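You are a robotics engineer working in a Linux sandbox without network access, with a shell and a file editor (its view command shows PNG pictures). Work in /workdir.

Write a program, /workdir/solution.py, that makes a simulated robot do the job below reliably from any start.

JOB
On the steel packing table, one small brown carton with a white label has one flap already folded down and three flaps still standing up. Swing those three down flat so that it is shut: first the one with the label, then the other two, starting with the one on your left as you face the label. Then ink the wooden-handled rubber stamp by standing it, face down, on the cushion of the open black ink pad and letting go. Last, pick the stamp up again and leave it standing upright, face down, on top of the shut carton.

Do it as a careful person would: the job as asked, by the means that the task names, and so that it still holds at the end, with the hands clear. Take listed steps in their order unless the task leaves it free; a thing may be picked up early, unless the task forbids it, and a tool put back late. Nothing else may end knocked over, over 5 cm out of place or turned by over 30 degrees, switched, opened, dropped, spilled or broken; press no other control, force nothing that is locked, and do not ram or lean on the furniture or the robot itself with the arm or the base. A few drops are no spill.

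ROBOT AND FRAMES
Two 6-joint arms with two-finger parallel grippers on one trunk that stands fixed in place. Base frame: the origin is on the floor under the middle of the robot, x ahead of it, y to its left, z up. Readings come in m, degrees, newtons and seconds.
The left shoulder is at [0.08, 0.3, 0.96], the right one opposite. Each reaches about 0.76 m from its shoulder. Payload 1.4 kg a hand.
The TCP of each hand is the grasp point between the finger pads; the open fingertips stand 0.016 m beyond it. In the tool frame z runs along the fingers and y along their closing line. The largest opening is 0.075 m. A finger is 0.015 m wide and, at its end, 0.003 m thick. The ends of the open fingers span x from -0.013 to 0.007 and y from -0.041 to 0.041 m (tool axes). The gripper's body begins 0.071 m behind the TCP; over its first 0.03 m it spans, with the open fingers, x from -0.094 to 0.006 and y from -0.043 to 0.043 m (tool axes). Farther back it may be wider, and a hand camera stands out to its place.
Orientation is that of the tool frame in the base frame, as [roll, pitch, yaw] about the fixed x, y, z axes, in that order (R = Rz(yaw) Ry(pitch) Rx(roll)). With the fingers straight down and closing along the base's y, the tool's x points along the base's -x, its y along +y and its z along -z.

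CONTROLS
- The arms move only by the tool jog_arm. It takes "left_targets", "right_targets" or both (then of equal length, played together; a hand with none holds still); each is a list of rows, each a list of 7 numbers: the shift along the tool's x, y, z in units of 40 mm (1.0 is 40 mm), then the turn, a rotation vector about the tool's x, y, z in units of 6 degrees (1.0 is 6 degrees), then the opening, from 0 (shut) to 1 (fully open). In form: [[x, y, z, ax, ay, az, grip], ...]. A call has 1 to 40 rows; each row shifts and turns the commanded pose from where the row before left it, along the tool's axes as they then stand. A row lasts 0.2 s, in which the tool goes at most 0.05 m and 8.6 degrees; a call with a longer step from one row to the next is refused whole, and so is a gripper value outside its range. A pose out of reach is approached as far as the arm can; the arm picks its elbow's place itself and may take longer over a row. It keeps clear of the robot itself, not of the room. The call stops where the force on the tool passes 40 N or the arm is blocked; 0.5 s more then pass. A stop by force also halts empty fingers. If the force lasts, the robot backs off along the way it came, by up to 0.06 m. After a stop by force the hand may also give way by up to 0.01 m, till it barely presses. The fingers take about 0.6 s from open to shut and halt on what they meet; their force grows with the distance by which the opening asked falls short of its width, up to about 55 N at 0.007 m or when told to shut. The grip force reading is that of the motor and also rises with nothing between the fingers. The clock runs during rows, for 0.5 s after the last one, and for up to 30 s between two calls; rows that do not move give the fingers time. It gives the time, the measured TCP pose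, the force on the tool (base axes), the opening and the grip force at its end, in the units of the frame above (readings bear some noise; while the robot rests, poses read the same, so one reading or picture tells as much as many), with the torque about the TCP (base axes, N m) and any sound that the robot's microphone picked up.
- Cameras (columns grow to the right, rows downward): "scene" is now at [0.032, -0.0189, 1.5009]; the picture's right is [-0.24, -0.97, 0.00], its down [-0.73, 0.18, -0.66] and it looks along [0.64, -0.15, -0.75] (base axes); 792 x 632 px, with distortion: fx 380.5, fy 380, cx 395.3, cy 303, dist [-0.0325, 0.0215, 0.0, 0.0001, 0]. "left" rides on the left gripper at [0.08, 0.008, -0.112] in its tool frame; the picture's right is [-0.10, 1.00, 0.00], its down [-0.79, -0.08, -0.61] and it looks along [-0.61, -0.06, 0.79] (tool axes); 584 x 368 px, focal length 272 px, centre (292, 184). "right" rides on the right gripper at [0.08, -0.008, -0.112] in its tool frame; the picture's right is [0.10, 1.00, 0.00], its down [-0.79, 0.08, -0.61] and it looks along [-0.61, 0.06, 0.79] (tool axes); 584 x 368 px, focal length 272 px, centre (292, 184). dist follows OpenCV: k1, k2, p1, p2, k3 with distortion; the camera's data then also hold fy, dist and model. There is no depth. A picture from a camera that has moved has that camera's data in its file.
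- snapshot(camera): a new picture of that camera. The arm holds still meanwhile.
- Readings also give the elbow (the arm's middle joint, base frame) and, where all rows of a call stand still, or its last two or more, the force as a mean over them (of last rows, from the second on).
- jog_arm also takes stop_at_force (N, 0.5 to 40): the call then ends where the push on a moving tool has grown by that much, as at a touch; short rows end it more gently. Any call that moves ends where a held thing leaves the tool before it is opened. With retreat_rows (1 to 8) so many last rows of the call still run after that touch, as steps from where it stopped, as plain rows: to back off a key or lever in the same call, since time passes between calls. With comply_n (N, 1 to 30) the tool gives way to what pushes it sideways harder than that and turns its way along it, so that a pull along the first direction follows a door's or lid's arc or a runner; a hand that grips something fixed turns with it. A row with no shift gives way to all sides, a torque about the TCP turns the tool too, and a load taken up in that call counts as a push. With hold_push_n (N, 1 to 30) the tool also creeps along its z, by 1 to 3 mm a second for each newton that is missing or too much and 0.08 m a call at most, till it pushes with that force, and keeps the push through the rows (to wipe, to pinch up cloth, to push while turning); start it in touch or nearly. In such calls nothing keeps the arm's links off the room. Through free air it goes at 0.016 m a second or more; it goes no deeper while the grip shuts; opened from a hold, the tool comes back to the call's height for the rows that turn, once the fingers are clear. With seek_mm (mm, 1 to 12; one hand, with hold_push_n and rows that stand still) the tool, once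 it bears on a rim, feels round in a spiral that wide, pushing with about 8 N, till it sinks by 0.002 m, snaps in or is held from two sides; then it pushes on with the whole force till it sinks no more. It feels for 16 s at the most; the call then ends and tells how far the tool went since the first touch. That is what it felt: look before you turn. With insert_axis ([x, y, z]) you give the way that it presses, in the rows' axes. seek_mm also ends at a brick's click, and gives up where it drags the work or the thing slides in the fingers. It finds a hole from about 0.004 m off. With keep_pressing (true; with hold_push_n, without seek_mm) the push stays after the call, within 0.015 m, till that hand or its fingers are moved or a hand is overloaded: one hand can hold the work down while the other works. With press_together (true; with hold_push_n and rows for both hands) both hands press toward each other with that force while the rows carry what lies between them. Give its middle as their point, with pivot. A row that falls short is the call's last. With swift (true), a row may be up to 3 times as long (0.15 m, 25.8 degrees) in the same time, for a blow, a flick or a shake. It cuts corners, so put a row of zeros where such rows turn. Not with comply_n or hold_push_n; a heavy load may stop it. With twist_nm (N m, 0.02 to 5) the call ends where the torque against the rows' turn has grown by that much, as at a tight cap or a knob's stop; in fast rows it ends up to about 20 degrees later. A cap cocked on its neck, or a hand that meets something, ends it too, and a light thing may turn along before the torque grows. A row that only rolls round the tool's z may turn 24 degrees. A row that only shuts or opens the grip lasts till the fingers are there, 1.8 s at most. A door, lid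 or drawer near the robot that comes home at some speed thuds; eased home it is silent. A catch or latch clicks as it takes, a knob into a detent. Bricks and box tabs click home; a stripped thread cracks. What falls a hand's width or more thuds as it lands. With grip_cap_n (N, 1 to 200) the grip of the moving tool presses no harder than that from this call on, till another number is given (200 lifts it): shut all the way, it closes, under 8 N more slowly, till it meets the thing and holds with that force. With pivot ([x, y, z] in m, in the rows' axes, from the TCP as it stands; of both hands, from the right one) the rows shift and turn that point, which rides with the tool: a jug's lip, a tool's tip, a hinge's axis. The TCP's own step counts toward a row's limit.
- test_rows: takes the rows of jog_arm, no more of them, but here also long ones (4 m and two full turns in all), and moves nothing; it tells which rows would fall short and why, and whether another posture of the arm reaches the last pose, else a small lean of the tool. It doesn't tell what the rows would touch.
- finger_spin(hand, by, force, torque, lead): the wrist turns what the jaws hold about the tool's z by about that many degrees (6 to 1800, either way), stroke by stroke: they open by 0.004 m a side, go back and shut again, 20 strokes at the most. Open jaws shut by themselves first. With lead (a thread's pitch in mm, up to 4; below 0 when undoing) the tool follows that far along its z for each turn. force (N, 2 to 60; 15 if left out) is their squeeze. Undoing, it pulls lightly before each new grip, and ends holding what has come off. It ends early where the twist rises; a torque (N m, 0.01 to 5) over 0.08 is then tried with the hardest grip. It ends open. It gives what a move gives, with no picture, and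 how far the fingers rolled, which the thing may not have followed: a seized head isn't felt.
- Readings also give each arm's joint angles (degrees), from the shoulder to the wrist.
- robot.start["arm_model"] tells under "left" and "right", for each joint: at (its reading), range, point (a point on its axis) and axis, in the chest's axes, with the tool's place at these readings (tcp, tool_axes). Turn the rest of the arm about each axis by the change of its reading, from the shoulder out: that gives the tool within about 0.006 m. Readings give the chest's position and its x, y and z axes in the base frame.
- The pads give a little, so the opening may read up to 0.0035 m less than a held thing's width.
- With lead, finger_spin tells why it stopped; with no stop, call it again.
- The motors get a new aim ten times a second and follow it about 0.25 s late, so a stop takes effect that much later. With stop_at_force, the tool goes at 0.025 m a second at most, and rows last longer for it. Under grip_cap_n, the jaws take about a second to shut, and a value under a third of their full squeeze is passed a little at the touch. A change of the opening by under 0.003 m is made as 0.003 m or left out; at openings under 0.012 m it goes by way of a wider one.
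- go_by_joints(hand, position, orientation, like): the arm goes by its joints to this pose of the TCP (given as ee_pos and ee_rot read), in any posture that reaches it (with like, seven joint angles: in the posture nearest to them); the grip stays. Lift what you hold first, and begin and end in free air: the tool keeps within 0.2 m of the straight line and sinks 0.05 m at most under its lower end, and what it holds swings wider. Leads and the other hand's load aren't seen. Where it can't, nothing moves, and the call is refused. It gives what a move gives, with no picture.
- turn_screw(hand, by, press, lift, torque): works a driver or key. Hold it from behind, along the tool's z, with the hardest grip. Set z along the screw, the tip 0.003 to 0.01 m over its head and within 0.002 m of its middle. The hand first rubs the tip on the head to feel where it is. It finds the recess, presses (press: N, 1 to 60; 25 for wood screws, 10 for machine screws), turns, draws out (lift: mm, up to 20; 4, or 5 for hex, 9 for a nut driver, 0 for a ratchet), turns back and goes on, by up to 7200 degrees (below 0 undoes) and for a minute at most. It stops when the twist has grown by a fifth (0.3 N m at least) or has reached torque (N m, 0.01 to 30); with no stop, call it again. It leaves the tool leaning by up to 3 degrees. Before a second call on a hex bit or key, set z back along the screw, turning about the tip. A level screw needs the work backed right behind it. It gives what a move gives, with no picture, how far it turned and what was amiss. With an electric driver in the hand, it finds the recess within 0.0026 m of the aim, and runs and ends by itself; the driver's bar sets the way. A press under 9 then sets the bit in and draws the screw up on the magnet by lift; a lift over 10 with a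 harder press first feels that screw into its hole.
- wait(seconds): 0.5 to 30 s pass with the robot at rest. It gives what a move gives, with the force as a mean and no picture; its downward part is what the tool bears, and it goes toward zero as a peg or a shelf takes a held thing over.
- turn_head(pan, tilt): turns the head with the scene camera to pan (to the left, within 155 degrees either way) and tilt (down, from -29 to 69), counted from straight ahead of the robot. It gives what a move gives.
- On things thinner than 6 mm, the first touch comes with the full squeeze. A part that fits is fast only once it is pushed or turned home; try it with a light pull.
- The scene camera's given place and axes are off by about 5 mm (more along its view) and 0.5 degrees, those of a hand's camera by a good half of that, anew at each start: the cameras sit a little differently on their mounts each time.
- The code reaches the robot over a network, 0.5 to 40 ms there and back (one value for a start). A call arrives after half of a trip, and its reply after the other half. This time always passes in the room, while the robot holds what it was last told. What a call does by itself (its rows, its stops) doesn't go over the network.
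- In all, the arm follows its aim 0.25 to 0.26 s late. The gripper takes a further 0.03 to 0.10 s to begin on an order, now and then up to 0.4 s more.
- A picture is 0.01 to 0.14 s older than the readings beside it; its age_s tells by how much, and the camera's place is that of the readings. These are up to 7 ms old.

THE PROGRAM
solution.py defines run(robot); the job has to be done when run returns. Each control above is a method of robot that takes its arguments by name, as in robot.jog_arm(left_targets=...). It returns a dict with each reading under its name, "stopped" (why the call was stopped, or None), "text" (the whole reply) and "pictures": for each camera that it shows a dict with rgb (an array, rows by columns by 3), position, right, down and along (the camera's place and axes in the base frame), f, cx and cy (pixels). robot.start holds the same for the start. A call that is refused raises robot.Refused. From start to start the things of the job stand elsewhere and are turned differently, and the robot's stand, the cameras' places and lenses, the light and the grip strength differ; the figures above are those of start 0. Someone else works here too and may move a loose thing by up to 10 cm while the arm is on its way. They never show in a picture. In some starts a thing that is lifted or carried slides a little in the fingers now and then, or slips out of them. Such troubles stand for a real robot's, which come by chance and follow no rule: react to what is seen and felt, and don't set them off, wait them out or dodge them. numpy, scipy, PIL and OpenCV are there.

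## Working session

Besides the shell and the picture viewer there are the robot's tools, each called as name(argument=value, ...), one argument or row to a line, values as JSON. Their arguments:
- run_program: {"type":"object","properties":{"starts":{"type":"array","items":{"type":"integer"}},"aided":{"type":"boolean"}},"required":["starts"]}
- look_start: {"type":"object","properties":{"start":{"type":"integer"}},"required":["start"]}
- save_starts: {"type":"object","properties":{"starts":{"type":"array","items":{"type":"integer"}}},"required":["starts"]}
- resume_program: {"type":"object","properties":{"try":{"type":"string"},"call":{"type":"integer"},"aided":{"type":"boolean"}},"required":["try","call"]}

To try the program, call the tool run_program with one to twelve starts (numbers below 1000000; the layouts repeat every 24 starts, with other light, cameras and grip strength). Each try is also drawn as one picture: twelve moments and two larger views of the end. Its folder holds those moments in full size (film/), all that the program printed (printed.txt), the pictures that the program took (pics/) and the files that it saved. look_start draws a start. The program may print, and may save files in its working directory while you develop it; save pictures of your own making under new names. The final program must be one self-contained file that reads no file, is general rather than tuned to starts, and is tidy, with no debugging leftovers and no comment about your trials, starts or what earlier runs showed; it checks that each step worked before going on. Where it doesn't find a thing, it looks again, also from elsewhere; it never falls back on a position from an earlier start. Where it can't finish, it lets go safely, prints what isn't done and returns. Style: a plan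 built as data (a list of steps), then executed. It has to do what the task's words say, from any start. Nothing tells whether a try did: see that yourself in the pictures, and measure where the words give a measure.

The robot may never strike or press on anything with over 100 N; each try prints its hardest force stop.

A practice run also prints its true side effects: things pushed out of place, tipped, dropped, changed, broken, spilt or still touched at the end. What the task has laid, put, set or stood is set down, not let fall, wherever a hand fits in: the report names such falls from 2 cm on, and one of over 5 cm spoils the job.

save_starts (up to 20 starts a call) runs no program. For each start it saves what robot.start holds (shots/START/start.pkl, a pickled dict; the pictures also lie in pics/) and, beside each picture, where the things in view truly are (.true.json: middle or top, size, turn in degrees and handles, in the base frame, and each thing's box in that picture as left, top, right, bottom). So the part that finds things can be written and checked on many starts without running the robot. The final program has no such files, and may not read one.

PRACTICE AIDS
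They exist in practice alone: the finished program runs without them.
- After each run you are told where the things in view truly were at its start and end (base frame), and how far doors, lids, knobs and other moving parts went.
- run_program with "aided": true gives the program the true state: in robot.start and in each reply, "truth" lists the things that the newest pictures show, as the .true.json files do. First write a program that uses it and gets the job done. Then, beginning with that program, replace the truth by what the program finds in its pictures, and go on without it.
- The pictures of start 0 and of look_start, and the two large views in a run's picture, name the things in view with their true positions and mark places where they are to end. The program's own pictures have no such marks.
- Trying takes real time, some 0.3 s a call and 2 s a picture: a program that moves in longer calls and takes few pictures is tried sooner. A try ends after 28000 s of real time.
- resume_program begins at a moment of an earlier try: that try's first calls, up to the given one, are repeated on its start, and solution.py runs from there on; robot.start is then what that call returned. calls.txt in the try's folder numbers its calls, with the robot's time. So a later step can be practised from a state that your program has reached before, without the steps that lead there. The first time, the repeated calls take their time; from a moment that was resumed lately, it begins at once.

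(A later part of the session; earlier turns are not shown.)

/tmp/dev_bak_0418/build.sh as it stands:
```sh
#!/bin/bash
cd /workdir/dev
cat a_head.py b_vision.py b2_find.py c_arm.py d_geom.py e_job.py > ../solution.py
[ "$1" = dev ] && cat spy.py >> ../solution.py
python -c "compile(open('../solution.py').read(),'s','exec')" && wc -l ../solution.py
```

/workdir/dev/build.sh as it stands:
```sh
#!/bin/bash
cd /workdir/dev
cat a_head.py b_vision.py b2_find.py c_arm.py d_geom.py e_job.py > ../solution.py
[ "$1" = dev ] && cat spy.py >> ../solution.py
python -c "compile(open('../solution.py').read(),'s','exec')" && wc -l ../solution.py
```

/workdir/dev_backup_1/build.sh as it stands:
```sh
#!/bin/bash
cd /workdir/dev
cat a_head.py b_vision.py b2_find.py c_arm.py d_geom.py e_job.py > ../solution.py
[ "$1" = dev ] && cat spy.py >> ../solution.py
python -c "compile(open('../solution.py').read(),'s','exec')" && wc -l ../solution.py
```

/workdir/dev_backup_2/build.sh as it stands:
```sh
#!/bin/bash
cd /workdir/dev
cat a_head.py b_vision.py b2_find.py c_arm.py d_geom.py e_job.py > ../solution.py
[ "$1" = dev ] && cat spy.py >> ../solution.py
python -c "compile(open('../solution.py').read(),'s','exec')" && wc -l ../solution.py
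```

run_program(
  starts=[1,3,6,9,16,22],
  aided=true,
)

```text
start 1: the program ran to its end; ended at 837 s after 378 calls; force stops 0; side effects: none; picture: runs/026_start1/film.png
truly, at the start (base frame, m): printed parcel carton front flap middle [0.518, 0.087, 1.048], turned to -1.7 degrees (shut 90.0, open -10.0); printed parcel carton left flap middle [0.612, 0.179, 1.049], turned to -0.0 degrees (shut 90.0, open -10.0); printed parcel carton right flap middle [0.62, 0.002, 1.049], turned to -1.0 degrees (shut 90.0, open -10.0); rubber stamp middle [0.44, 0.295, 0.839], turned -151.0 degrees; ink pad top [0.635, 0.272, 0.814], turned -54.0 degrees; printed parcel carton middle [0.616, 0.091, 0.901], turned -88.0 degrees; ink pad middle [0.664, 0.293, 0.808], turned -54.0 degrees; snack catalogue middle [0.504, 0.555, 0.802], turned -85.0 degrees; snack catalogue middle [0.504, 0.558, 0.807], turned -87.0 degrees; snack catalogue middle [0.504, 0.561, 0.811], turned -88.0 degrees; printed parcel carton back flap middle [0.663, 0.093, 0.999], turned to 90.0 degrees (shut 90.0, open -10.0)
truly, at the end (base frame, m): printed parcel carton front flap middle [0.601, 0.063, 0.996], turned to 93.6 degrees (shut 90.0, open -10.0); printed parcel carton left flap middle [0.639, 0.113, 1.002], turned to 90.2 degrees (shut 90.0, open -10.0); printed parcel carton right flap middle [0.655, 0.032, 1.003], turned to 88.2 degrees (shut 90.0, open -10.0); rubber stamp middle [0.624, 0.12, 1.042], turned -67.0 degrees; ink pad top [0.635, 0.272, 0.814], turned -54.0 degrees; printed parcel carton middle [0.647, 0.072, 0.901], turned -79.0 degrees; long parcel carton front flap middle [0.479, -0.76, 1.047], turned to -10.0 degrees (shut 90.0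, open -10.0); snack catalogue middle [0.505, 0.561, 0.811], turned -88.0 degrees; snack catalogue middle [0.504, 0.558, 0.807], turned -86.0 degrees; snack catalogue middle [0.504, 0.555, 0.802], turned -85.0 degrees; long parcel carton left flap middle [0.582, -0.664, 1.049], turned to 1.4 degrees (shut 90.0, open -10.0); chocolate bar middle [0.53, 0.74, 0.807], turned 0.0 degrees
truly, parts that move: printed parcel carton front flap turns from 90 (shut) to -10 (open) degrees: -1.7 at the start, -1.7 to 93.6 on the way, 93.6 at the end; printed parcel carton left flap turns from 90 (shut) to -10 (open) degrees: -0 at the start, -0 to 90.2 on the way, 90.2 at the end; printed parcel carton right flap turns from 90 (shut) to -10 (open) degrees: -1 at the start, -1 to 88.2 on the way, 88.2 at the end; printed parcel carton back flap turns from 90 (shut) to -10 (open) degrees: 90 at the start, 90 to 90.2 on the way, 90.2 at the end; long parcel carton front flap turns from 90 (shut) to -10 (open) degrees: -10 at the start, -10 to -10 on the way, -10 at the end; long parcel carton left flap turns from 90 (shut) to -10 (open) degrees: 1.4 at the start, 1.4 to 1.4 on the way, 1.4 at the end; rice cracker case front flap turns from 90 (shut) to -10 (open) degrees: 97.2 at the start, 97.2 to 97.2 on the way, 97.2 at the end; half packed parcel carton left flap turns from 90 (shut) to -10 (open) degrees: -6.2 at the start, -6.2 to -6.2 on the way, -6.2 at the end
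stand the stamp on the ink pad's cushion: dev drop
stand the stamp on the ink pad's cushion: not yet done
stand the stamp on the ink pad's cushion: something is in the left hand's way
stand the stamp on the ink pad's cushion: not yet done
stand the stamp on the ink pad's cushion: the hand has no place for the stamp
stand the stamp on the ink pad's cushion: not yet done
stand the stamp on the ink pad's cushion: the hand has no place for the stamp
stand the stamp on the ink pad's cushion: not yet done
stand the stamp on the ink pad's cushion: the carton seems to have moved
stand the stamp on the ink pad's cushion: not yet done
stand the stamp on the ink pad's cushion: something is in the left hand's way
stand the stamp on the ink pad's cushion: not yet done
stand the stamp on the ink pad's cushion: not yet done
stand the stamp on the ink pad's cushion: the stamp seems to have moved
stand the stamp on the ink pad's cushion: not yet done
stand the stamp on the ink pad's cushion: not yet done
The carton is shut and the inked stamp stands on it.

start 3: the program ran to its end; ended at 353 s after 178 calls; force stops 0; side effects: none; picture: runs/026_start3/film.png
truly, at the start (base frame, m): printed parcel carton front flap middle [0.468, 0.151, 1.048], turned to -1.7 degrees (shut 90.0, open -10.0); printed parcel carton left flap middle [0.562, 0.243, 1.049], turned to -0.0 degrees (shut 90.0, open -10.0); printed parcel carton right flap middle [0.57, 0.066, 1.049], turned to -1.0 degrees (shut 90.0, open -10.0); rubber stamp middle [0.484, 0.351, 0.839], turned 175.0 degrees; ink pad top [0.677, 0.361, 0.814], turned -23.0 degrees; printed parcel carton middle [0.566, 0.155, 0.901], turned -88.0 degrees; printed parcel carton back flap middle [0.613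, 0.157, 0.999], turned to 90.0 degrees (shut 90.0, open -10.0); snack catalogue middle [0.454, 0.62, 0.802], turned -85.0 degrees; snack catalogue middle [0.454, 0.623, 0.807], turned -87.0 degrees; snack catalogue middle [0.454, 0.626, 0.811], turned -88.0 degrees; long parcel carton left flap middle [0.532, -0.614, 1.049], turned to 1.4 degrees (shut 90.0, open -10.0); ink pad middle [0.691, 0.394, 0.808], turned -23.0 degrees; long parcel carton middle [0.539, -0.701, 0.901], turned -85.0 degrees
truly, at the end (base frame, m): printed parcel carton front flap middle [0.519, 0.153, 0.997], turned to 92.5 degrees (shut 90.0, open -10.0); printed parcel carton left flap middle [0.565, 0.196, 1.002], turned to 90.2 degrees (shut 90.0, open -10.0); printed parcel carton right flap middle [0.568, 0.114, 1.003], turned to 88.2 degrees (shut 90.0, open -10.0); rubber stamp middle [0.559, 0.203, 1.042], turned 138.0 degrees; ink pad top [0.677, 0.361, 0.814], turned -23.0 degrees; printed parcel carton middle [0.567, 0.155, 0.901], turned -88.0 degrees; long parcel carton front flap middle [0.429, -0.71, 1.047], turned to -10.0 degrees (shut 90.0, open -10.0); snack catalogue middle [0.454, 0.626, 0.811], turned -88.0 degrees; snack catalogue middle [0.454, 0.623, 0.807], turned -87.0 degrees; snack catalogue middle [0.454, 0.62, 0.802], turned -85.0 degrees; long parcel carton left flap middle [0.532, -0.614, 1.049], turned to 1.4 degrees (shut 90.0, open -10.0); long parcel carton middle [0.539, -0.701, 0.901], turned -85.0 degrees; chocolate bar middle [0.48, 0.79, 0.807], turned 0.0 degrees; long parcel carton right flap middle [0.547, -0.789, 1.049], turned to 0.0 degrees (shut 90.0, open -10.0)
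truly, parts that move: printed parcel carton front flap turns from 90 (shut) to -10 (open) degrees: -1.7 at the start, -1.7 to 92.5 on the way, 92.5 at the end; printed parcel carton left flap turns from 90 (shut) to -10 (open) degrees: -0 at the start, -0 to 90.2 on the way, 90.2 at the end; printed parcel carton right flap turns from 90 (shut) to -10 (open) degrees: -1 at the start, -1 to 88.2 on the way, 88.2 at the end; printed parcel carton back flap turns from 90 (shut) to -10 (open) degrees: 90 at the start, 90 to 90.2 on the way, 90.2 at the end; long parcel carton left flap turns from 90 (shut) to -10 (open) degrees: 1.4 at the start, 1.4 to 1.4 on the way, 1.4 at the end; long parcel carton front flap turns from 90 (shut) to -10 (open) degrees: -10 at the start, -10 to -10 on the way, -10 at the end; long parcel carton right flap turns from 90 (shut) to -10 (open) degrees: 0 at the start, 0 to 0 on the way, 0 at the end; rice cracker case front flap turns from 90 (shut) to -10 (open) degrees: 97.2 at the start, 97.2 to 97.2 on the way, 97.2 at the end
stand the stamp on the ink pad's cushion: dev drop
stand the stamp on the ink pad's cushion: not yet done
The carton is shut and the inked stamp stands on it.

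start 6: the program ran to its end; ended at 353 s after 174 calls; force stops 0; side effects: none; picture: runs/026_start6/film.png
truly, at the start (base frame, m): printed parcel carton front flap middle [0.485, 0.011, 1.048], turned to -1.7 degrees (shut 90.0, open -10.0); printed parcel carton left flap middle [0.579, 0.103, 1.049], turned to -0.0 degrees (shut 90.0, open -10.0); printed parcel carton right flap middle [0.587, -0.074, 1.049], turned to -1.0 degrees (shut 90.0, open -10.0); rubber stamp middle [0.531, 0.316, 0.839], turned -23.0 degrees; ink pad top [0.673, 0.268, 0.814], turned -72.0 degrees; printed parcel carton middle [0.583, 0.015, 0.901], turned -88.0 degrees; snack catalogue middle [0.471, 0.479, 0.802], turned -85.0 degrees; snack catalogue middle [0.471, 0.482, 0.807], turned -87.0 degrees; snack catalogue middle [0.471, 0.485, 0.811], turned -88.0 degrees; ink pad middle [0.708, 0.279, 0.808], turned -72.0 degrees; long parcel carton middle [0.489, -0.651, 0.901], turned -85.0 degrees; printed parcel carton back flap middle [0.63, 0.017, 0.999], turned to 90.0 degrees (shut 90.0, open -10.0)
truly, at the end (base frame, m): printed parcel carton front flap middle [0.536, 0.013, 0.997], turned to 91.9 degrees (shut 90.0, open -10.0); printed parcel carton left flap middle [0.582, 0.056, 1.002], turned to 90.2 degrees (shut 90.0, open -10.0); printed parcel carton right flap middle [0.585, -0.026, 1.003], turned to 88.2 degrees (shut 90.0, open -10.0); rubber stamp middle [0.583, 0.065, 1.042], turned -90.0 degrees; ink pad top [0.674, 0.268, 0.814], turned -72.0 degrees; printed parcel carton middle [0.583, 0.015, 0.901], turned -88.0 degrees; long parcel carton front flap middle [0.379, -0.66, 1.047], turned to -10.0 degrees (shut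 90.0, open -10.0); long parcel carton left flap middle [0.482, -0.564, 1.049], turned to 1.4 degrees (shut 90.0, open -10.0); long parcel carton middle [0.489, -0.651, 0.901], turned -85.0 degrees; snack catalogue middle [0.471, 0.485, 0.811], turned -88.0 degrees; snack catalogue middle [0.471, 0.482, 0.807], turned -87.0 degrees; snack catalogue middle [0.471, 0.479, 0.802], turned -85.0 degrees; long parcel carton back flap middle [0.598, -0.642, 1.048], turned to -7.0 degrees (shut 90.0, open -10.0); chocolate bar middle [0.43, 0.84, 0.807], turned 0.0 degrees
truly, parts that move: printed parcel carton front flap turns from 90 (shut) to -10 (open) degrees: -1.7 at the start, -1.7 to 91.9 on the way, 91.9 at the end; printed parcel carton left flap turns from 90 (shut) to -10 (open) degrees: -0 at the start, -0 to 90.2 on the way, 90.2 at the end; printed parcel carton right flap turns from 90 (shut) to -10 (open) degrees: -1 at the start, -1 to 88.2 on the way, 88.2 at the end; printed parcel carton back flap turns from 90 (shut) to -10 (open) degrees: 90 at the start, 90 to 90.3 on the way, 90.3 at the end; long parcel carton left flap turns from 90 (shut) to -10 (open) degrees: 1.4 at the start, 1.4 to 1.4 on the way, 1.4 at the end; long parcel carton back flap turns from 90 (shut) to -10 (open) degrees: -7 at the start, -7 to -7 on the way, -7 at the end; rice cracker case front flap turns from 90 (shut) to -10 (open) degrees: 97.2 at the start, 97.2 to 97.2 on the way, 97.2 at the end; rice cracker case left flap turns from 90 (shut) to -10 (open) degrees: -43.9 at the start, -43.9 to -43.9 on the way, -43.9 at the end
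stand the stamp on the ink pad's cushion: dev drop
stand the stamp on the ink pad's cushion: not yet done
The carton is shut and the inked stamp stands on it.

start 9: the program ran to its end; ended at 354 s after 165 calls; force stops 0; side effects: none; picture: runs/026_start9/film.png
truly, at the start (base frame, m): printed parcel carton front flap middle [0.468, -0.043, 1.048], turned to -1.7 degrees (shut 90.0, open -10.0); printed parcel carton left flap middle [0.562, 0.049, 1.049], turned to -0.0 degrees (shut 90.0, open -10.0); printed parcel carton right flap middle [0.57, -0.128, 1.049], turned to -1.0 degrees (shut 90.0, open -10.0); rubber stamp middle [0.399, 0.264, 0.839], turned -106.0 degrees; ink pad top [0.629, 0.234, 0.814], turned 151.0 degrees; printed parcel carton middle [0.566, -0.039, 0.901], turned -88.0 degrees; snack catalogue middle [0.454, 0.426, 0.802], turned -85.0 degrees; snack catalogue middle [0.454, 0.429, 0.807], turned -87.0 degrees; snack catalogue middle [0.454, 0.432, 0.811], turned -88.0 degrees; ink pad middle [0.612, 0.202, 0.808], turned 151.0 degrees; printed parcel carton back flap middle [0.613, -0.037, 0.999], turned to 90.0 degrees (shut 90.0, open -10.0); long parcel carton left flap middle [0.532, -0.664, 1.049], turned to 1.4 degrees (shut 90.0, open -10.0)
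truly, at the end (base frame, m): printed parcel carton front flap middle [0.519, -0.041, 0.995], turned to 94.3 degrees (shut 90.0, open -10.0); printed parcel carton left flap middle [0.565, 0.002, 1.002], turned to 90.2 degrees (shut 90.0, open -10.0); printed parcel carton right flap middle [0.568, -0.08, 1.003], turned to 88.2 degrees (shut 90.0, open -10.0); rubber stamp middle [0.57, 0.009, 1.042], turned -55.0 degrees; ink pad top [0.629, 0.234, 0.814], turned 151.0 degrees; printed parcel carton middle [0.566, -0.039, 0.901], turned -88.0 degrees; snack catalogue middle [0.454, 0.432, 0.811], turned -88.0 degrees; snack catalogue middle [0.454, 0.429, 0.807], turned -87.0 degrees; long parcel carton front flap middle [0.429, -0.76, 1.047], turned to -10.0 degrees (shut 90.0, open -10.0); snack catalogue middle [0.454, 0.426, 0.802], turned -85.0 degrees; long parcel carton left flap middle [0.532, -0.664, 1.049], turned to 1.4 degrees (shut 90.0, open -10.0); chocolate bar middle [0.48, 0.74, 0.807], turned 0.0 degrees; long parcel carton middle [0.539, -0.751, 0.901], turned -85.0 degrees; chocolate bar middle [0.48, 0.84, 0.807], turned 0.0 degrees
truly, parts that move: printed parcel carton front flap turns from 90 (shut) to -10 (open) degrees: -1.7 at the start, -1.7 to 94.3 on the way, 94.3 at the end; printed parcel carton left flap turns from 90 (shut) to -10 (open) degrees: -0 at the start, -0 to 90.2 on the way, 90.2 at the end; printed parcel carton right flap turns from 90 (shut) to -10 (open) degrees: -1 at the start, -1 to 88.3 on the way, 88.2 at the end; printed parcel carton back flap turns from 90 (shut) to -10 (open) degrees: 90 at the start, 90 to 90.3 on the way, 90.3 at the end; long parcel carton left flap turns from 90 (shut) to -10 (open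) degrees: 1.4 at the start, 1.4 to 1.4 on the way, 1.4 at the end; long parcel carton front flap turns from 90 (shut) to -10 (open) degrees: -10 at the start, -10 to -10 on the way, -10 at the end; rice cracker case front flap turns from 90 (shut) to -10 (open) degrees: 97.2 at the start, 97.2 to 97.2 on the way, 97.2 at the end; long parcel carton right flap turns from 90 (shut) to -10 (open) degrees: 0 at the start, 0 to 0 on the way, 0 at the end
stand the stamp on the ink pad's cushion: dev drop
stand the stamp on the ink pad's cushion: not yet done
The carton is shut and the inked stamp stands on it.

start 16: the program ran to its end; ended at 470 s after 226 calls; force stops 0; side effects: none; picture: runs/026_start16/film.png
truly, at the start (base frame, m): printed parcel carton front flap middle [0.418, -0.151, 1.048], turned to -1.7 degrees (shut 90.0, open -10.0); printed parcel carton left flap middle [0.512, -0.059, 1.049], turned to -0.0 degrees (shut 90.0, open -10.0); printed parcel carton right flap middle [0.52, -0.236, 1.049], turned to -1.0 degrees (shut 90.0, open -10.0); rubber stamp middle [0.365, 0.035, 0.839], turned 65.0 degrees; ink pad top [0.564, 0.098, 0.814], turned -90.0 degrees; printed parcel carton middle [0.516, -0.147, 0.901], turned -88.0 degrees; snack catalogue middle [0.404, 0.323, 0.811], turned -88.0 degrees; snack catalogue middle [0.404, 0.32, 0.807], turned -87.0 degrees; snack catalogue middle [0.404, 0.317, 0.802], turned -85.0 degrees; ink pad middle [0.6, 0.098, 0.808], turned -90.0 degrees; can of sweet red beans middle [0.558, -0.145, 0.861], turned -90.0 degrees; printed parcel carton back flap middle [0.563, -0.145, 0.999], turned to 90.0 degrees (shut 90.0, open -10.0); long parcel carton left flap middle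 [0.482, -0.564, 1.049], turned to 1.4 degrees (shut 90.0, open -10.0); long parcel carton middle [0.489, -0.651, 0.901], turned -85.0 degrees; long parcel carton front flap middle [0.379, -0.66, 1.047], turned to -10.0 degrees (shut 90.0, open -10.0)
truly, at the end (base frame, m): printed parcel carton front flap middle [0.469, -0.149, 0.997], turned to 92.0 degrees (shut 90.0, open -10.0); printed parcel carton left flap middle [0.515, -0.106, 1.002], turned to 90.2 degrees (shut 90.0, open -10.0); printed parcel carton right flap middle [0.518, -0.188, 1.004], turned to 88.1 degrees (shut 90.0, open -10.0); rubber stamp middle [0.514, -0.1, 1.042], turned -95.0 degrees; ink pad top [0.564, 0.098, 0.814], turned -90.0 degrees; printed parcel carton middle [0.516, -0.147, 0.901], turned -88.0 degrees; long parcel carton front flap middle [0.379, -0.66, 1.047], turned to -10.0 degrees (shut 90.0, open -10.0); long parcel carton left flap middle [0.482, -0.564, 1.049], turned to 1.4 degrees (shut 90.0, open -10.0); long parcel carton middle [0.489, -0.651, 0.901], turned -85.0 degrees; snack catalogue middle [0.404, 0.323, 0.811], turned -88.0 degrees; snack catalogue middle [0.404, 0.32, 0.807], turned -87.0 degrees; long parcel carton right flap middle [0.497, -0.739, 1.049], turned to 0.0 degrees (shut 90.0, open -10.0); snack catalogue middle [0.404, 0.317, 0.802], turned -85.0 degrees; long parcel carton back flap middle [0.598, -0.642, 1.048], turned to -7.0 degrees (shut 90.0, open -10.0); chocolate bar middle [0.43, 0.84, 0.807], turned 0.0 degrees
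truly, parts that move: printed parcel carton front flap turns from 90 (shut) to -10 (open) degrees: -1.7 at the start, -1.7 to 92 on the way, 92 at the end; printed parcel carton left flap turns from 90 (shut) to -10 (open) degrees: -0 at the start, -0 to 90.2 on the way, 90.2 at the end; printed parcel carton right flap turns from 90 (shut) to -10 (open) degrees: -1 at the start, -1 to 88.2 on the way, 88.1 at the end; printed parcel carton back flap turns from 90 (shut) to -10 (open) degrees: 90 at the start, 90 to 90.2 on the way, 90.2 at the end; long parcel carton left flap turns from 90 (shut) to -10 (open) degrees: 1.4 at the start, 1.4 to 1.4 on the way, 1.4 at the end; long parcel carton front flap turns from 90 (shut) to -10 (open) degrees: -10 at the start, -10 to -10 on the way, -10 at the end; long parcel carton back flap turns from 90 (shut) to -10 (open) degrees: -7 at the start, -7 to -7 on the way, -7 at the end; long parcel carton right flap turns from 90 (shut) to -10 (open) degrees: 0 at the start, 0 to 0 on the way, 0 at the end
stand the stamp on the ink pad's cushion: dev drop
stand the stamp on the ink pad's cushion: not yet done
stand the stamp on the ink pad's cushion: not yet done
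The carton is shut and the inked stamp stands on it.

start 22: the program ran to its end; ended at 457 s after 222 calls; force stops 0; side effects: none; picture: runs/026_start22/film.png
truly, at the start (base frame, m): printed parcel carton front flap middle [0.468, 0.135, 1.048], turned to -1.7 degrees (shut 90.0, open -10.0); printed parcel carton left flap middle [0.562, 0.227, 1.049], turned to -0.0 degrees (shut 90.0, open -10.0); printed parcel carton right flap middle [0.57, 0.05, 1.049], turned to -1.0 degrees (shut 90.0, open -10.0); rubber stamp middle [0.437, 0.277, 0.839], turned 158.0 degrees; printed parcel carton middle [0.566, 0.139, 0.901], turned -88.0 degrees; ink pad middle [0.65, 0.41, 0.808], turned -85.0 degrees; printed parcel carton back flap middle [0.613, 0.141, 0.999], turned to 90.0 degrees (shut 90.0, open -10.0); snack catalogue middle [0.454, 0.603, 0.802], turned -85.0 degrees; snack catalogue middle [0.454, 0.606, 0.807], turned -87.0 degrees; snack catalogue middle [0.454, 0.609, 0.811], turned -88.0 degrees
truly, at the end (base frame, m): printed parcel carton front flap middle [0.519, 0.137, 0.996], turned to 93.5 degrees (shut 90.0, open -10.0); printed parcel carton left flap middle [0.565, 0.18, 1.002], turned to 90.2 degrees (shut 90.0, open -10.0); printed parcel carton right flap middle [0.568, 0.098, 1.004], turned to 88.2 degrees (shut 90.0, open -10.0); rubber stamp middle [0.56, 0.186, 1.042], turned 68.0 degrees; ink pad top [0.614, 0.407, 0.814], turned -85.0 degrees; printed parcel carton middle [0.566, 0.139, 0.901], turned -88.0 degrees; long parcel carton front flap middle [0.429, -0.71, 1.047], turned to -10.0 degrees (shut 90.0, open -10.0); snack catalogue middle [0.454, 0.609, 0.811], turned -88.0 degrees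; snack catalogue middle [0.454, 0.606, 0.807], turned -87.0 degrees; snack catalogue middle [0.454, 0.603, 0.802], turned -85.0 degrees; long parcel carton left flap middle [0.532, -0.614, 1.049], turned to 1.4 degrees (shut 90.0, open -10.0); long parcel carton middle [0.539, -0.701, 0.901], turned -85.0 degrees; chocolate bar middle [0.48, 0.79, 0.807], turned 0.0 degrees
truly, parts that move: printed parcel carton front flap turns from 90 (shut) to -10 (open) degrees: -1.7 at the start, -1.7 to 93.5 on the way, 93.5 at the end; printed parcel carton left flap turns from 90 (shut) to -10 (open) degrees: -0 at the start, -0 to 90.2 on the way, 90.2 at the end; printed parcel carton right flap turns from 90 (shut) to -10 (open) degrees: -1 at the start, -1 to 88.2 on the way, 88.2 at the end; printed parcel carton back flap turns from 90 (shut) to -10 (open) degrees: 90 at the start, 90 to 90.2 on the way, 90.2 at the end; long parcel carton left flap turns from 90 (shut) to -10 (open) degrees: 1.4 at the start, 1.4 to 1.4 on the way, 1.4 at the end; rice cracker case front flap turns from 90 (shut) to -10 (open) degrees: 97.2 at the start, 97.2 to 97.2 on the way, 97.2 at the end; half packed parcel carton left flap turns from 90 (shut) to -10 (open) degrees: -6.2 at the start, -6.2 to -6.2 on the way, -6.2 at the end; long parcel carton front flap turns from 90 (shut) to -10 (open) degrees: -10 at the start, -10 to -10 on the way, -10 at the end
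stand the stamp on the ink pad's cushion: dev drop
stand the stamp on the ink pad's cushion: not yet done
stand the stamp on the ink pad's cushion: not yet done
The carton is shut and the inked stamp stands on it.
```

```bash
cd /workdir/dev; cut -c1-190 ../runs/026_start1/out.txt | grep -vE "best_of|find_carton|find_pad|slit_shows|side_flap" | sed -E 's/ n=[0-9]+.*//; s/stand the stamp on the ink pad.s cushion//' | sed -n 12,110p
```

```text
  [88] fit_about m 0.69 shift [ 0 -1  1] turn [-1. -6. -0.]
  [88] line_up offset [ 5  0 -8] miss [2 1 0] (17s)
  [90] set_grip 0.0 knob-read(tool) [-2  2  5] yaw -151 tilt 0 open 0.0294 lag [-2  0 -4]
  [91] take_stamp knob-read(tool) [-2  3  6] yaw -151 tilt 1 open 0.0294 lag [-4  0 -9] (35s)
  [91] choose_release [0.642 0.271 0.87 ] skew -25 tilt 40 lean 40 twist -24 slant 0 knob [-5  0 -3]
  DEV DROP at [0.511 0.281 0.952]
  [94] set_grip 0.0 knob-read(tool) [141 -84  59] yaw 95 tilt 108 open 0.0000 lag [0 0 2]
PRINT : dev drop
  [96] find_stamp LIES [271. 106.   0.] mid [0.452 0.204 0.823] err [ 3 -3  1] true yaw 95.0 tilt 108
PRINT : not yet done
  [97] find_stamp LIES [272. 106.   0.] mid [0.452 0.204 0.823] err [ 3 -3  1] true yaw 95.0 tilt 108
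  [97] choose_low_grasp left skew -80 tilt 30
  [101] fit_about m 0.78 shift [ 12 -14 -16] turn [ 1. -6.  2.]
  [105] fit_about m 0.68 shift [-5  6  6] turn [-1. -7.  4.]
  [109] fit_about m 0.66 shift [-2 -2  0] turn [-0. -7.  4.] (5s)
  [112] set_grip 0.76 knob-read(tool) [ 15  -7 -36] yaw 95 tilt 108 open 0.0569 lag [17  6 37]
PRINT : something is in the left hand's way
  [115] find_stamp LIES [272. 106.   0.] mid [0.452 0.204 0.823] err [ 3 -3  1] true yaw 95.0 tilt 108
PRINT : not yet done
  [116] find_stamp LIES [272. 106.   0.] mid [0.452 0.204 0.823] err [ 3 -3  1] true yaw 95.0 tilt 108
  [116] choose_low_grasp right skew 38 tilt 50
  [122] fit_about m 0.74 shift [ 8 16 -8] turn [ 4. -0.  4.]
  [125] fit_about m 0.73 shift [-2 -1  3] turn [5. 1. 5.] (3s)
  [127] fit_about m 0.77 shift [ 1 -4  1] turn [1. 1. 6.]
  [127] line_up offset [-1 -9  4] miss [ 2 -2 -1] (13s)
  [129] set_grip 0.0 knob-read(tool) [-35   4  -6] yaw 96 tilt 109 open 0.0298 lag [2 0 8]
  [133] take_stamp knob-read(tool) [-36   6  -4] yaw 98 tilt 108 open 0.0298 lag [-1 -1 -2] (32s)
  [133] choose_release NONE lean -57 (8s)
  [133] choose_laying NONE
PRINT : the hand has no place for the stamp
PRINT : not yet done
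  [134] choose_release NONE lean -57 (7s)
  [134] choose_laying NONE
  [149] sink off [-1  1] True z 0.819 knob-read(tool) [-36   5  -4] yaw 93 tilt 110 open 0.0298 lag [5 7 8] true margin -190 (9s)
  [150] set_grip 0.76 knob-read(tool) [-37   7  -3] yaw 95 tilt 108 open 0.0569 lag [6 6 8]
  [151] set_stamp_down LIES [  99.   73. -178.] mid [0.449 0.2   0.825] err [ 4 -6  3] true yaw 95.0 tilt 108 true margin -190 (19s)
PRINT : the hand has no place for the stamp
  [154] find_stamp LIES [271. 106.   0.] mid [0.448 0.203 0.823] err [ 3 -3  1] true yaw 95.0 tilt 108
PRINT : not yet done
  [155] find_stamp LIES [271. 106.   0.] mid [0.448 0.203 0.823] err [ 3 -3  1] true yaw 95.0 tilt 108
  [155] choose_low_grasp left skew -80 tilt -25
  !!! moved printed parcel carton [ 14 -11   0] yaw -89.0 -82.0 tilt 0 call 158
  [159] kept 0.53 carton
PRINT : the carton seems to have moved
  [162] find_stamp LIES [271. 106.   0.] mid [0.448 0.203 0.823] err [ 3 -3  1] true yaw 95.0 tilt 108
PRINT : not yet done
  [163] find_stamp LIES [271. 106.   0.] mid [0.448 0.203 0.823] err [ 3 -3  1] true yaw 95.0 tilt 108
  [163] choose_low_grasp left skew -80 tilt -25
  [167] kept 0.80 pad
  [171] fit_about m 0.73 shift [  5 -17 -26] turn [-15.  -6.   2.]
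  [174] fit_about m 0.66 shift [-6  5  2] turn [-1. -5.  3.]
  [178] fit_about m 0.66 shift [0 2 1] turn [-2. -4.  4.]
  [180] set_grip 0.76 knob-read(tool) [ 53   0 -15] yaw 95 tilt 108 open 0.0571 lag [ 11 -40  38]
PRINT : something is in the left hand's way
  [185] find_stamp LIES [271. 106.   0.] mid [0.448 0.203 0.823] err [ 3 -3  1] true yaw 95.0 tilt 108
PRINT : not yet done
  [186] find_stamp LIES [271. 106.   0.] mid [0.448 0.203 0.823] err [ 3 -3  1] true yaw 95.0 tilt 108
  [186] choose_low_grasp left skew -81 tilt 30
  [190] fit_about m 0.78 shift [ 11 -14 -15] turn [-0. -6.  2.]
  [193] fit_about m 0.68 shift [-4  3  6] turn [-1. -7.  4.]
  [197] fit_about m 0.66 shift [-2  0  0] turn [-0. -7.  4.]
  [197] line_up offset [-1 11  1] miss [ 2 -4  6] (9s)
  [199] set_grip 0.0 knob-read(tool) [ 19  -6 -39] yaw 106 tilt 109 open 0.0297 lag [18  3 20]
  [201] take_stamp knob-read(tool) [ 19  -8 -36] yaw 118 tilt 112 open 0.0297 lag [ -3   3 -11] (22s)
  [201] choose_release NONE lean 135 (4s)
  [201] choose_laying [0.532 0.346 0.826] skew -0
  [208] fit_about m 0.65 shift [-6 -1  2] turn [-5. -1. 14.]
  [208] has_slid SLID !!!
  [208] choose_release NONE lean 137
  [208] choose_laying [0.485 0.375 0.822] skew 85
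  [213] fit_about m 0.64 shift [-2 -1  0] turn [-0. -0.  1.]
  [223] sink off [1 0] True z 0.822 knob-read(tool) [ 11  -7 -35] yaw -86 tilt 109 open 0.0297 lag [ 8  2 10] true margin -120 (6s)
  [224] set_grip 0.76 knob-read(tool) [ 14 -16 -35] yaw -68 tilt 108 open 0.0565 lag [-1  1 10]
  [225] set_stamp_down LIES [-75.  74. 172.] mid [0.491 0.35  0.824] err [ 0 21  2] true yaw -66.0 tilt 108 true margin -114 (10s)
  [227] find_stamp LIES [117. 106.   0.] mid [0.495 0.326 0.823] err [ 4 -3  1] true yaw -66.0 tilt 108
PRINT : not yet done
  [228] find_stamp LIES [116. 106.   0.] mid [0.495 0.326 0.823] err [ 4 -3  1] true yaw -66.0 tilt 108
  [228] choose_low_grasp left skew 117 tilt -25
  [234] fit_about m 0.75 shift [-2 24 -5] turn [ 0. -7. -4.]
  [235] set_grip 0.76 knob-read(tool) [19 -2 49] yaw -66 tilt 108 open 0.0567 lag [-2  2 -2]
PRINT : the stamp seems to have moved
  [239] find_stamp LIES [116. 106.   0.] mid [0.495 0.326 0.823] err [ 4 -3  1] true yaw -66.0 tilt 108
PRINT : not yet done
  [240] find_stamp LIES [116. 106.   0.] mid [0.495 0.326 0.823] err [ 4 -3  1] true yaw -66.0 tilt 108
  [240] choose_low_grasp left skew -63 tilt 50
  [244] fit_about m 0.59 shift [ 5  8 -3] turn [ 1. -7. -4.]
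  [247] fit_about m 0.64 shift [-4 -1  3] turn [-1. -8. -4.]
  [251] fit_about m 0.64 shift [-4  5  2] turn [ 2. -8. -1.]
  [255] fit_about m 0.64 shift [ 2 -4 -1] turn [-1. -7. -4.]
  [255] line_up offset [0 2 0] miss [ 1 -3  4] (12s)
  [257] set_grip 0.0 knob-read(tool) [-35  -4   4] yaw -78 tilt 109 open 0.0293 lag [18 20 30]
  [259] take_stamp knob-read(tool) [-35  -8   6] yaw -100 tilt 108 open 0.0291 lag [ -4  -2 -10] (28s)
  [259] choose_release [0.493 0.204 0.874] skew 92 tilt -30 lean -60 twist 175 slant -6 knob [-1  0  6] (4s)
  [267] fit_about m 0.52 shift [0 1 0] turn [ -3. -12.  -1.]
  [267] has_slid SLID !!!
  [267] choose_release NONE lean -60
  [267] choose_laying [0.486 0.204 0.875] skew 92
  [272] fit_about m 0.52 shift [-1  0  0] turn [-1. -0.  0.]
  [286] sink off [-1 -2] True z 0.865 knob-read(tool) [ -5  -9 -11] yaw -98 tilt 28 open 0.0291 lag [ 1 -4  9] true margin -155 (9s)
```

```bash
cd /workdir/dev; ./build.sh dev; echo 'DROPS += [True]' >> ../solution.py
```

```text
1644 ../solution.py
```

run_program(
  starts=[2,7,11,18],
  aided=true,
)

```text
start 2: the program ran to its end; ended at 361 s after 170 calls; force stops 0; side effects: none; picture: runs/027_start2/film.png
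truly, at the start (base frame, m): printed parcel carton front flap middle [0.558, -0.039, 1.048], turned to -1.7 degrees (shut 90.0, open -10.0); printed parcel carton left flap middle [0.652, 0.053, 1.049], turned to -0.0 degrees (shut 90.0, open -10.0); printed parcel carton right flap middle [0.66, -0.124, 1.049], turned to -1.0 degrees (shut 90.0, open -10.0); rubber stamp middle [0.591, 0.118, 0.839], turned -137.0 degrees; ink pad top [0.753, 0.263, 0.814], turned -101.0 degrees; printed parcel carton middle [0.656, -0.035, 0.901], turned -88.0 degrees; snack catalogue middle [0.544, 0.429, 0.802], turned -85.0 degrees; snack catalogue middle [0.544, 0.432, 0.807], turned -87.0 degrees; snack catalogue middle [0.544, 0.435, 0.811], turned -88.0 degrees; long parcel carton left flap middle [0.532, -0.614, 1.049], turned to 1.4 degrees (shut 90.0, open -10.0); ink pad middle [0.789, 0.256, 0.808], turned -101.0 degrees; long parcel carton middle [0.539, -0.701, 0.901], turned -85.0 degrees; printed parcel carton back flap middle [0.703, -0.033, 0.999], turned to 90.0 degrees (shut 90.0, open -10.0)
truly, at the end (base frame, m): printed parcel carton front flap middle [0.608, -0.037, 0.993], turned to 97.2 degrees (shut 90.0, open -10.0); printed parcel carton left flap middle [0.654, 0.006, 1.002], turned to 90.2 degrees (shut 90.0, open -10.0); printed parcel carton right flap middle [0.658, -0.076, 1.004], turned to 88.2 degrees (shut 90.0, open -10.0); rubber stamp middle [0.644, 0.018, 1.042], turned -161.0 degrees; ink pad top [0.753, 0.263, 0.814], turned -101.0 degrees; printed parcel carton middle [0.656, -0.035, 0.901], turned -88.0 degrees; long parcel carton front flap middle [0.429, -0.71, 1.047], turned to -10.0 degrees (shut 90.0, open -10.0); long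 parcel carton left flap middle [0.532, -0.614, 1.049], turned to 1.4 degrees (shut 90.0, open -10.0); long parcel carton middle [0.539, -0.701, 0.901], turned -85.0 degrees; chocolate bar middle [0.48, 0.79, 0.807], turned 0.0 degrees; snack catalogue middle [0.544, 0.435, 0.811], turned -88.0 degrees; snack catalogue middle [0.544, 0.432, 0.807], turned -87.0 degrees; snack catalogue middle [0.544, 0.429, 0.802], turned -85.0 degrees
truly, parts that move: printed parcel carton front flap turns from 90 (shut) to -10 (open) degrees: -1.7 at the start, -1.7 to 97.2 on the way, 97.2 at the end; printed parcel carton left flap turns from 90 (shut) to -10 (open) degrees: -0 at the start, -0 to 90.2 on the way, 90.2 at the end; printed parcel carton right flap turns from 90 (shut) to -10 (open) degrees: -1 at the start, -1 to 88.3 on the way, 88.2 at the end; long parcel carton left flap turns from 90 (shut) to -10 (open) degrees: 1.4 at the start, 1.4 to 1.4 on the way, 1.4 at the end; printed parcel carton back flap turns from 90 (shut) to -10 (open) degrees: 90 at the start, 90 to 90.3 on the way, 90.3 at the end; rice cracker case front flap turns from 90 (shut) to -10 (open) degrees: 97.2 at the start, 97.2 to 97.2 on the way, 97.2 at the end; rice cracker case right flap turns from 90 (shut) to -10 (open) degrees: 26.9 at the start, 26.9 to 26.9 on the way, 26.9 at the end; rice cracker case left flap turns from 90 (shut) to -10 (open) degrees: -43.9 at the start, -43.9 to -43.9 on the way, -43.9 at the end
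stand the stamp on the carton: dev drop
stand the stamp on the carton: not yet done
The carton is shut and the inked stamp stands on it.

start 7: the program ran to its end; ended at 2764 s after 299 calls; force stops 0; side effects: stamp tipped; stamp was dropped, not set down; picture: runs/027_start7/film.png
truly, at the start (base frame, m): printed parcel carton front flap middle [0.468, 0.072, 1.048], turned to -1.7 degrees (shut 90.0, open -10.0); printed parcel carton left flap middle [0.562, 0.164, 1.049], turned to -0.0 degrees (shut 90.0, open -10.0); printed parcel carton right flap middle [0.57, -0.013, 1.049], turned to -1.0 degrees (shut 90.0, open -10.0); rubber stamp middle [0.444, 0.384, 0.839], turned -94.0 degrees; ink pad top [0.575, 0.34, 0.814], turned -142.0 degrees; printed parcel carton middle [0.566, 0.076, 0.901], turned -88.0 degrees; ink pad middle [0.597, 0.312, 0.808], turned -142.0 degrees; snack catalogue middle [0.454, 0.541, 0.802], turned -85.0 degrees; snack catalogue middle [0.454, 0.544, 0.807], turned -87.0 degrees; snack catalogue middle [0.454, 0.547, 0.811], turned -88.0 degrees; printed parcel carton back flap middle [0.613, 0.078, 0.999], turned to 90.0 degrees (shut 90.0, open -10.0); long parcel carton left flap middle [0.532, -0.614, 1.049], turned to 1.4 degrees (shut 90.0, open -10.0); long parcel carton middle [0.539, -0.701, 0.901], turned -85.0 degrees
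truly, at the end (base frame, m): printed parcel carton front flap middle [0.519, 0.074, 0.996], turned to 93.5 degrees (shut 90.0, open -10.0); printed parcel carton left flap middle [0.565, 0.117, 1.002], turned to 90.2 degrees (shut 90.0, open -10.0); printed parcel carton right flap middle [0.568, 0.035, 1.003], turned to 88.2 degrees (shut 90.0, open -10.0); rubber stamp middle [0.736, 0.424, 0.816], turned 164.0 degrees; ink pad top [0.574, 0.34, 0.814], turned -142.0 degrees; printed parcel carton middle [0.566, 0.076, 0.901], turned -88.0 degrees; long parcel carton front flap middle [0.429, -0.71, 1.047], turned to -10.0 degrees (shut 90.0, open -10.0); snack catalogue middle [0.454, 0.547, 0.811], turned -88.0 degrees; snack catalogue middle [0.454, 0.544, 0.807], turned -87.0 degrees; snack catalogue middle [0.454, 0.541, 0.802], turned -85.0 degrees; long parcel carton left flap middle [0.532, -0.614, 1.049], turned to 1.4 degrees (shut 90.0, open -10.0); long parcel carton middle [0.539, -0.701, 0.901], turned -85.0 degrees; long parcel carton right flap middle [0.547, -0.789, 1.049], turned to 0.0 degrees (shut 90.0, open -10.0); chocolate bar middle [0.48, 0.79, 0.807], turned 0.0 degrees
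truly, parts that move: printed parcel carton front flap turns from 90 (shut) to -10 (open) degrees: -1.7 at the start, -1.7 to 93.5 on the way, 93.5 at the end; printed parcel carton left flap turns from 90 (shut) to -10 (open) degrees: -0 at the start, -0 to 90.2 on the way, 90.2 at the end; printed parcel carton right flap turns from 90 (shut) to -10 (open) degrees: -1 at the start, -1 to 88.2 on the way, 88.2 at the end; printed parcel carton back flap turns from 90 (shut) to -10 (open) degrees: 90 at the start, 90 to 90.2 on the way, 90.2 at the end; long parcel carton left flap turns from 90 (shut) to -10 (open) degrees: 1.4 at the start, 1.4 to 1.4 on the way, 1.4 at the end; long parcel carton front flap turns from 90 (shut) to -10 (open) degrees: -10 at the start, -10 to -10 on the way, -10 at the end; long parcel carton right flap turns from 90 (shut) to -10 (open) degrees: 0 at the start, 0 to 0 on the way, 0 at the end; rice cracker case front flap turns from 90 (shut) to -10 (open) degrees: 97.2 at the start, 97.2 to 97.2 on the way, 97.2 at the end
stand the stamp on the carton: dev drop
stand the stamp on the carton: not yet done
stand the stamp on the carton: no hand can take the stamp
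stand the stamp on the carton: not yet done
stand the stamp on the carton: no hand can take the stamp
stand the stamp on the carton: not yet done
stand the stamp on the carton: no hand can take the stamp
stand the stamp on the carton: not yet done
stand the stamp on the carton: no hand can take the stamp
stand the stamp on the carton: the stamp is not to be seen
stand the stamp on the carton: not yet done
stand the stamp on the carton: the stamp is not where it was seen
stand the stamp on the carton: the stamp is not to be seen
stand the stamp on the carton: not yet done
stand the stamp on the carton: the stamp is not to be seen
stand the stamp on the carton: the stamp is not to be seen
stand the stamp on the carton: not yet done
stand the stamp on the carton: the stamp is not to be seen
stand the stamp on the carton: the stamp is not to be seen
stand the stamp on the carton: not yet done
stand the stamp on the carton: the stamp is not to be seen
stand the stamp on the carton: the stamp is not to be seen
stand the stamp on the carton: not yet done
stand the stamp on the carton: the stamp is not to be seen
stand the stamp on the carton: the stamp is not to be seen
stand the stamp on the carton: not yet done
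Not done: stand the stamp on the carton

start 11: the program ran to its end; ended at 451 s after 215 calls; force stops 0; side effects: none; picture: runs/027_start11/film.png
truly, at the start (base frame, m): printed parcel carton front flap middle [0.468, -0.098, 1.048], turned to -1.7 degrees (shut 90.0, open -10.0); printed parcel carton left flap middle [0.562, -0.006, 1.049], turned to -0.0 degrees (shut 90.0, open -10.0); printed parcel carton right flap middle [0.57, -0.183, 1.049], turned to -1.0 degrees (shut 90.0, open -10.0); rubber stamp middle [0.42, 0.221, 0.839], turned 38.0 degrees; ink pad top [0.637, 0.166, 0.814], turned -48.0 degrees; printed parcel carton middle [0.566, -0.094, 0.901], turned -88.0 degrees; snack catalogue middle [0.454, 0.377, 0.811], turned -88.0 degrees; snack catalogue middle [0.454, 0.374, 0.807], turned -87.0 degrees; snack catalogue middle [0.454, 0.371, 0.802], turned -85.0 degrees; ink pad middle [0.664, 0.19, 0.808], turned -48.0 degrees; printed parcel carton back flap middle [0.613, -0.092, 0.999], turned to 90.0 degrees (shut 90.0, open -10.0); long parcel carton left flap middle [0.532, -0.564, 1.049], turned to 1.4 degrees (shut 90.0, open -10.0); long parcel carton middle [0.539, -0.651, 0.901], turned -85.0 degrees; long parcel carton front flap middle [0.429, -0.66, 1.047], turned to -10.0 degrees (shut 90.0, open -10.0)
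truly, at the end (base frame, m): printed parcel carton front flap middle [0.519, -0.096, 0.996], turned to 93.4 degrees (shut 90.0, open -10.0); printed parcel carton left flap middle [0.565, -0.053, 1.002], turned to 90.2 degrees (shut 90.0, open -10.0); printed parcel carton right flap middle [0.568, -0.135, 1.003], turned to 88.2 degrees (shut 90.0, open -10.0); rubber stamp middle [0.556, -0.047, 1.042], turned 56.0 degrees; ink pad top [0.637, 0.166, 0.814], turned -48.0 degrees; printed parcel carton middle [0.566, -0.094, 0.901], turned -88.0 degrees; long parcel carton front flap middle [0.429, -0.66, 1.047], turned to -10.0 degrees (shut 90.0, open -10.0); long parcel carton left flap middle [0.532, -0.564, 1.049], turned to 1.4 degrees (shut 90.0, open -10.0); snack catalogue middle [0.454, 0.377, 0.811], turned -88.0 degrees; snack catalogue middle [0.454, 0.374, 0.807], turned -87.0 degrees; snack catalogue middle [0.454, 0.371, 0.802], turned -85.0 degrees; long parcel carton middle [0.539, -0.651, 0.901], turned -85.0 degrees; long parcel carton right flap middle [0.547, -0.739, 1.049], turned to 0.0 degrees (shut 90.0, open -10.0); long parcel carton back flap middle [0.648, -0.642, 1.048], turned to -7.0 degrees (shut 90.0, open -10.0); chocolate bar middle [0.48, 0.84, 0.807], turned 0.0 degrees
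truly, parts that move: printed parcel carton front flap turns from 90 (shut) to -10 (open) degrees: -1.7 at the start, -1.7 to 93.4 on the way, 93.4 at the end; printed parcel carton left flap turns from 90 (shut) to -10 (open) degrees: -0 at the start, -0 to 90.2 on the way, 90.2 at the end; printed parcel carton right flap turns from 90 (shut) to -10 (open) degrees: -1 at the start, -1 to 88.3 on the way, 88.2 at the end; printed parcel carton back flap turns from 90 (shut) to -10 (open) degrees: 90 at the start, 90 to 90.3 on the way, 90.3 at the end; long parcel carton left flap turns from 90 (shut) to -10 (open) degrees: 1.4 at the start, 1.4 to 1.4 on the way, 1.4 at the end; long parcel carton front flap turns from 90 (shut) to -10 (open) degrees: -10 at the start, -10 to -10 on the way, -10 at the end; long parcel carton right flap turns from 90 (shut) to -10 (open) degrees: 0 at the start, 0 to 0 on the way, 0 at the end; rice cracker case front flap turns from 90 (shut) to -10 (open) degrees: 97.2 at the start, 97.2 to 97.2 on the way, 97.2 at the end
stand the stamp on the carton: dev drop
stand the stamp on the carton: not yet done
stand the stamp on the carton: not yet done
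The carton is shut and the inked stamp stands on it.

start 18: the program ran to its end; ended at 564 s after 257 calls; force stops 0; side effects: none; picture: runs/027_start18/film.png
truly, at the start (base frame, m): printed parcel carton front flap middle [0.518, -0.039, 1.048], turned to -1.7 degrees (shut 90.0, open -10.0); printed parcel carton left flap middle [0.612, 0.053, 1.049], turned to -0.0 degrees (shut 90.0, open -10.0); printed parcel carton right flap middle [0.62, -0.124, 1.049], turned to -1.0 degrees (shut 90.0, open -10.0); rubber stamp middle [0.563, 0.239, 0.839], turned 4.0 degrees; ink pad top [0.705, 0.315, 0.814], turned -35.0 degrees; printed parcel carton middle [0.616, -0.035, 0.901], turned -88.0 degrees; snack catalogue middle [0.504, 0.429, 0.802], turned -85.0 degrees; snack catalogue middle [0.504, 0.432, 0.807], turned -87.0 degrees; snack catalogue middle [0.504, 0.435, 0.811], turned -88.0 degrees; ink pad middle [0.726, 0.345, 0.808], turned -35.0 degrees; long parcel carton left flap middle [0.482, -0.614, 1.049], turned to 1.4 degrees (shut 90.0, open -10.0); printed parcel carton back flap middle [0.663, -0.033, 0.999], turned to 90.0 degrees (shut 90.0, open -10.0); long parcel carton middle [0.489, -0.701, 0.901], turned -85.0 degrees
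truly, at the end (base frame, m): printed parcel carton front flap middle [0.569, -0.037, 0.995], turned to 94.2 degrees (shut 90.0, open -10.0); printed parcel carton left flap middle [0.615, 0.006, 1.002], turned to 90.2 degrees (shut 90.0, open -10.0); printed parcel carton right flap middle [0.618, -0.076, 1.003], turned to 88.2 degrees (shut 90.0, open -10.0); rubber stamp middle [0.609, 0.016, 1.042], turned 51.0 degrees; ink pad top [0.707, 0.317, 0.814], turned -35.0 degrees; printed parcel carton middle [0.616, -0.035, 0.901], turned -88.0 degrees; long parcel carton front flap middle [0.379, -0.71, 1.047], turned to -10.0 degrees (shut 90.0, open -10.0); long parcel carton left flap middle [0.482, -0.614, 1.049], turned to 1.4 degrees (shut 90.0, open -10.0); long parcel carton middle [0.489, -0.701, 0.901], turned -85.0 degrees; snack catalogue middle [0.504, 0.435, 0.811], turned -88.0 degrees; snack catalogue middle [0.504, 0.432, 0.807], turned -87.0 degrees; snack catalogue middle [0.504, 0.429, 0.802], turned -85.0 degrees; chocolate bar middle [0.43, 0.79, 0.807], turned 0.0 degrees; long parcel carton back flap middle [0.598, -0.692, 1.048], turned to -7.0 degrees (shut 90.0, open -10.0); chocolate bar middle [0.43, 0.89, 0.807], turned 0.0 degrees
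truly, parts that move: printed parcel carton front flap turns from 90 (shut) to -10 (open) degrees: -1.7 at the start, -1.7 to 94.2 on the way, 94.2 at the end; printed parcel carton left flap turns from 90 (shut) to -10 (open) degrees: -0 at the start, -0 to 90.2 on the way, 90.2 at the end; printed parcel carton right flap turns from 90 (shut) to -10 (open) degrees: -1 at the start, -1 to 88.2 on the way, 88.2 at the end; long parcel carton left flap turns from 90 (shut) to -10 (open) degrees: 1.4 at the start, 1.4 to 1.4 on the way, 1.4 at the end; printed parcel carton back flap turns from 90 (shut) to -10 (open) degrees: 90 at the start, 90 to 90.3 on the way, 90.3 at the end; long parcel carton back flap turns from 90 (shut) to -10 (open) degrees: -7 at the start, -7 to -7 on the way, -7 at the end; rice cracker case front flap turns from 90 (shut) to -10 (open) degrees: 97.2 at the start, 97.2 to 97.2 on the way, 97.2 at the end; rice cracker case right flap turns from 90 (shut) to -10 (open) degrees: 26.9 at the start, 26.9 to 26.9 on the way, 26.9 at the end
stand the stamp on the carton: dev drop
stand the stamp on the carton: not yet done
stand the stamp on the carton: something is in the left hand's way
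stand the stamp on the carton: not yet done
stand the stamp on the carton: the left arm did not get there: stopped in row 7 (left hand): the held thing left the tool; the commanded pose is now the measured one
stand the stamp on the carton: not yet done
stand the stamp on the carton: the stamp has slipped out of the fingers
stand the stamp on the carton: not yet done
stand the stamp on the carton: not yet done
The carton is shut and the inked stamp stands on it.
```

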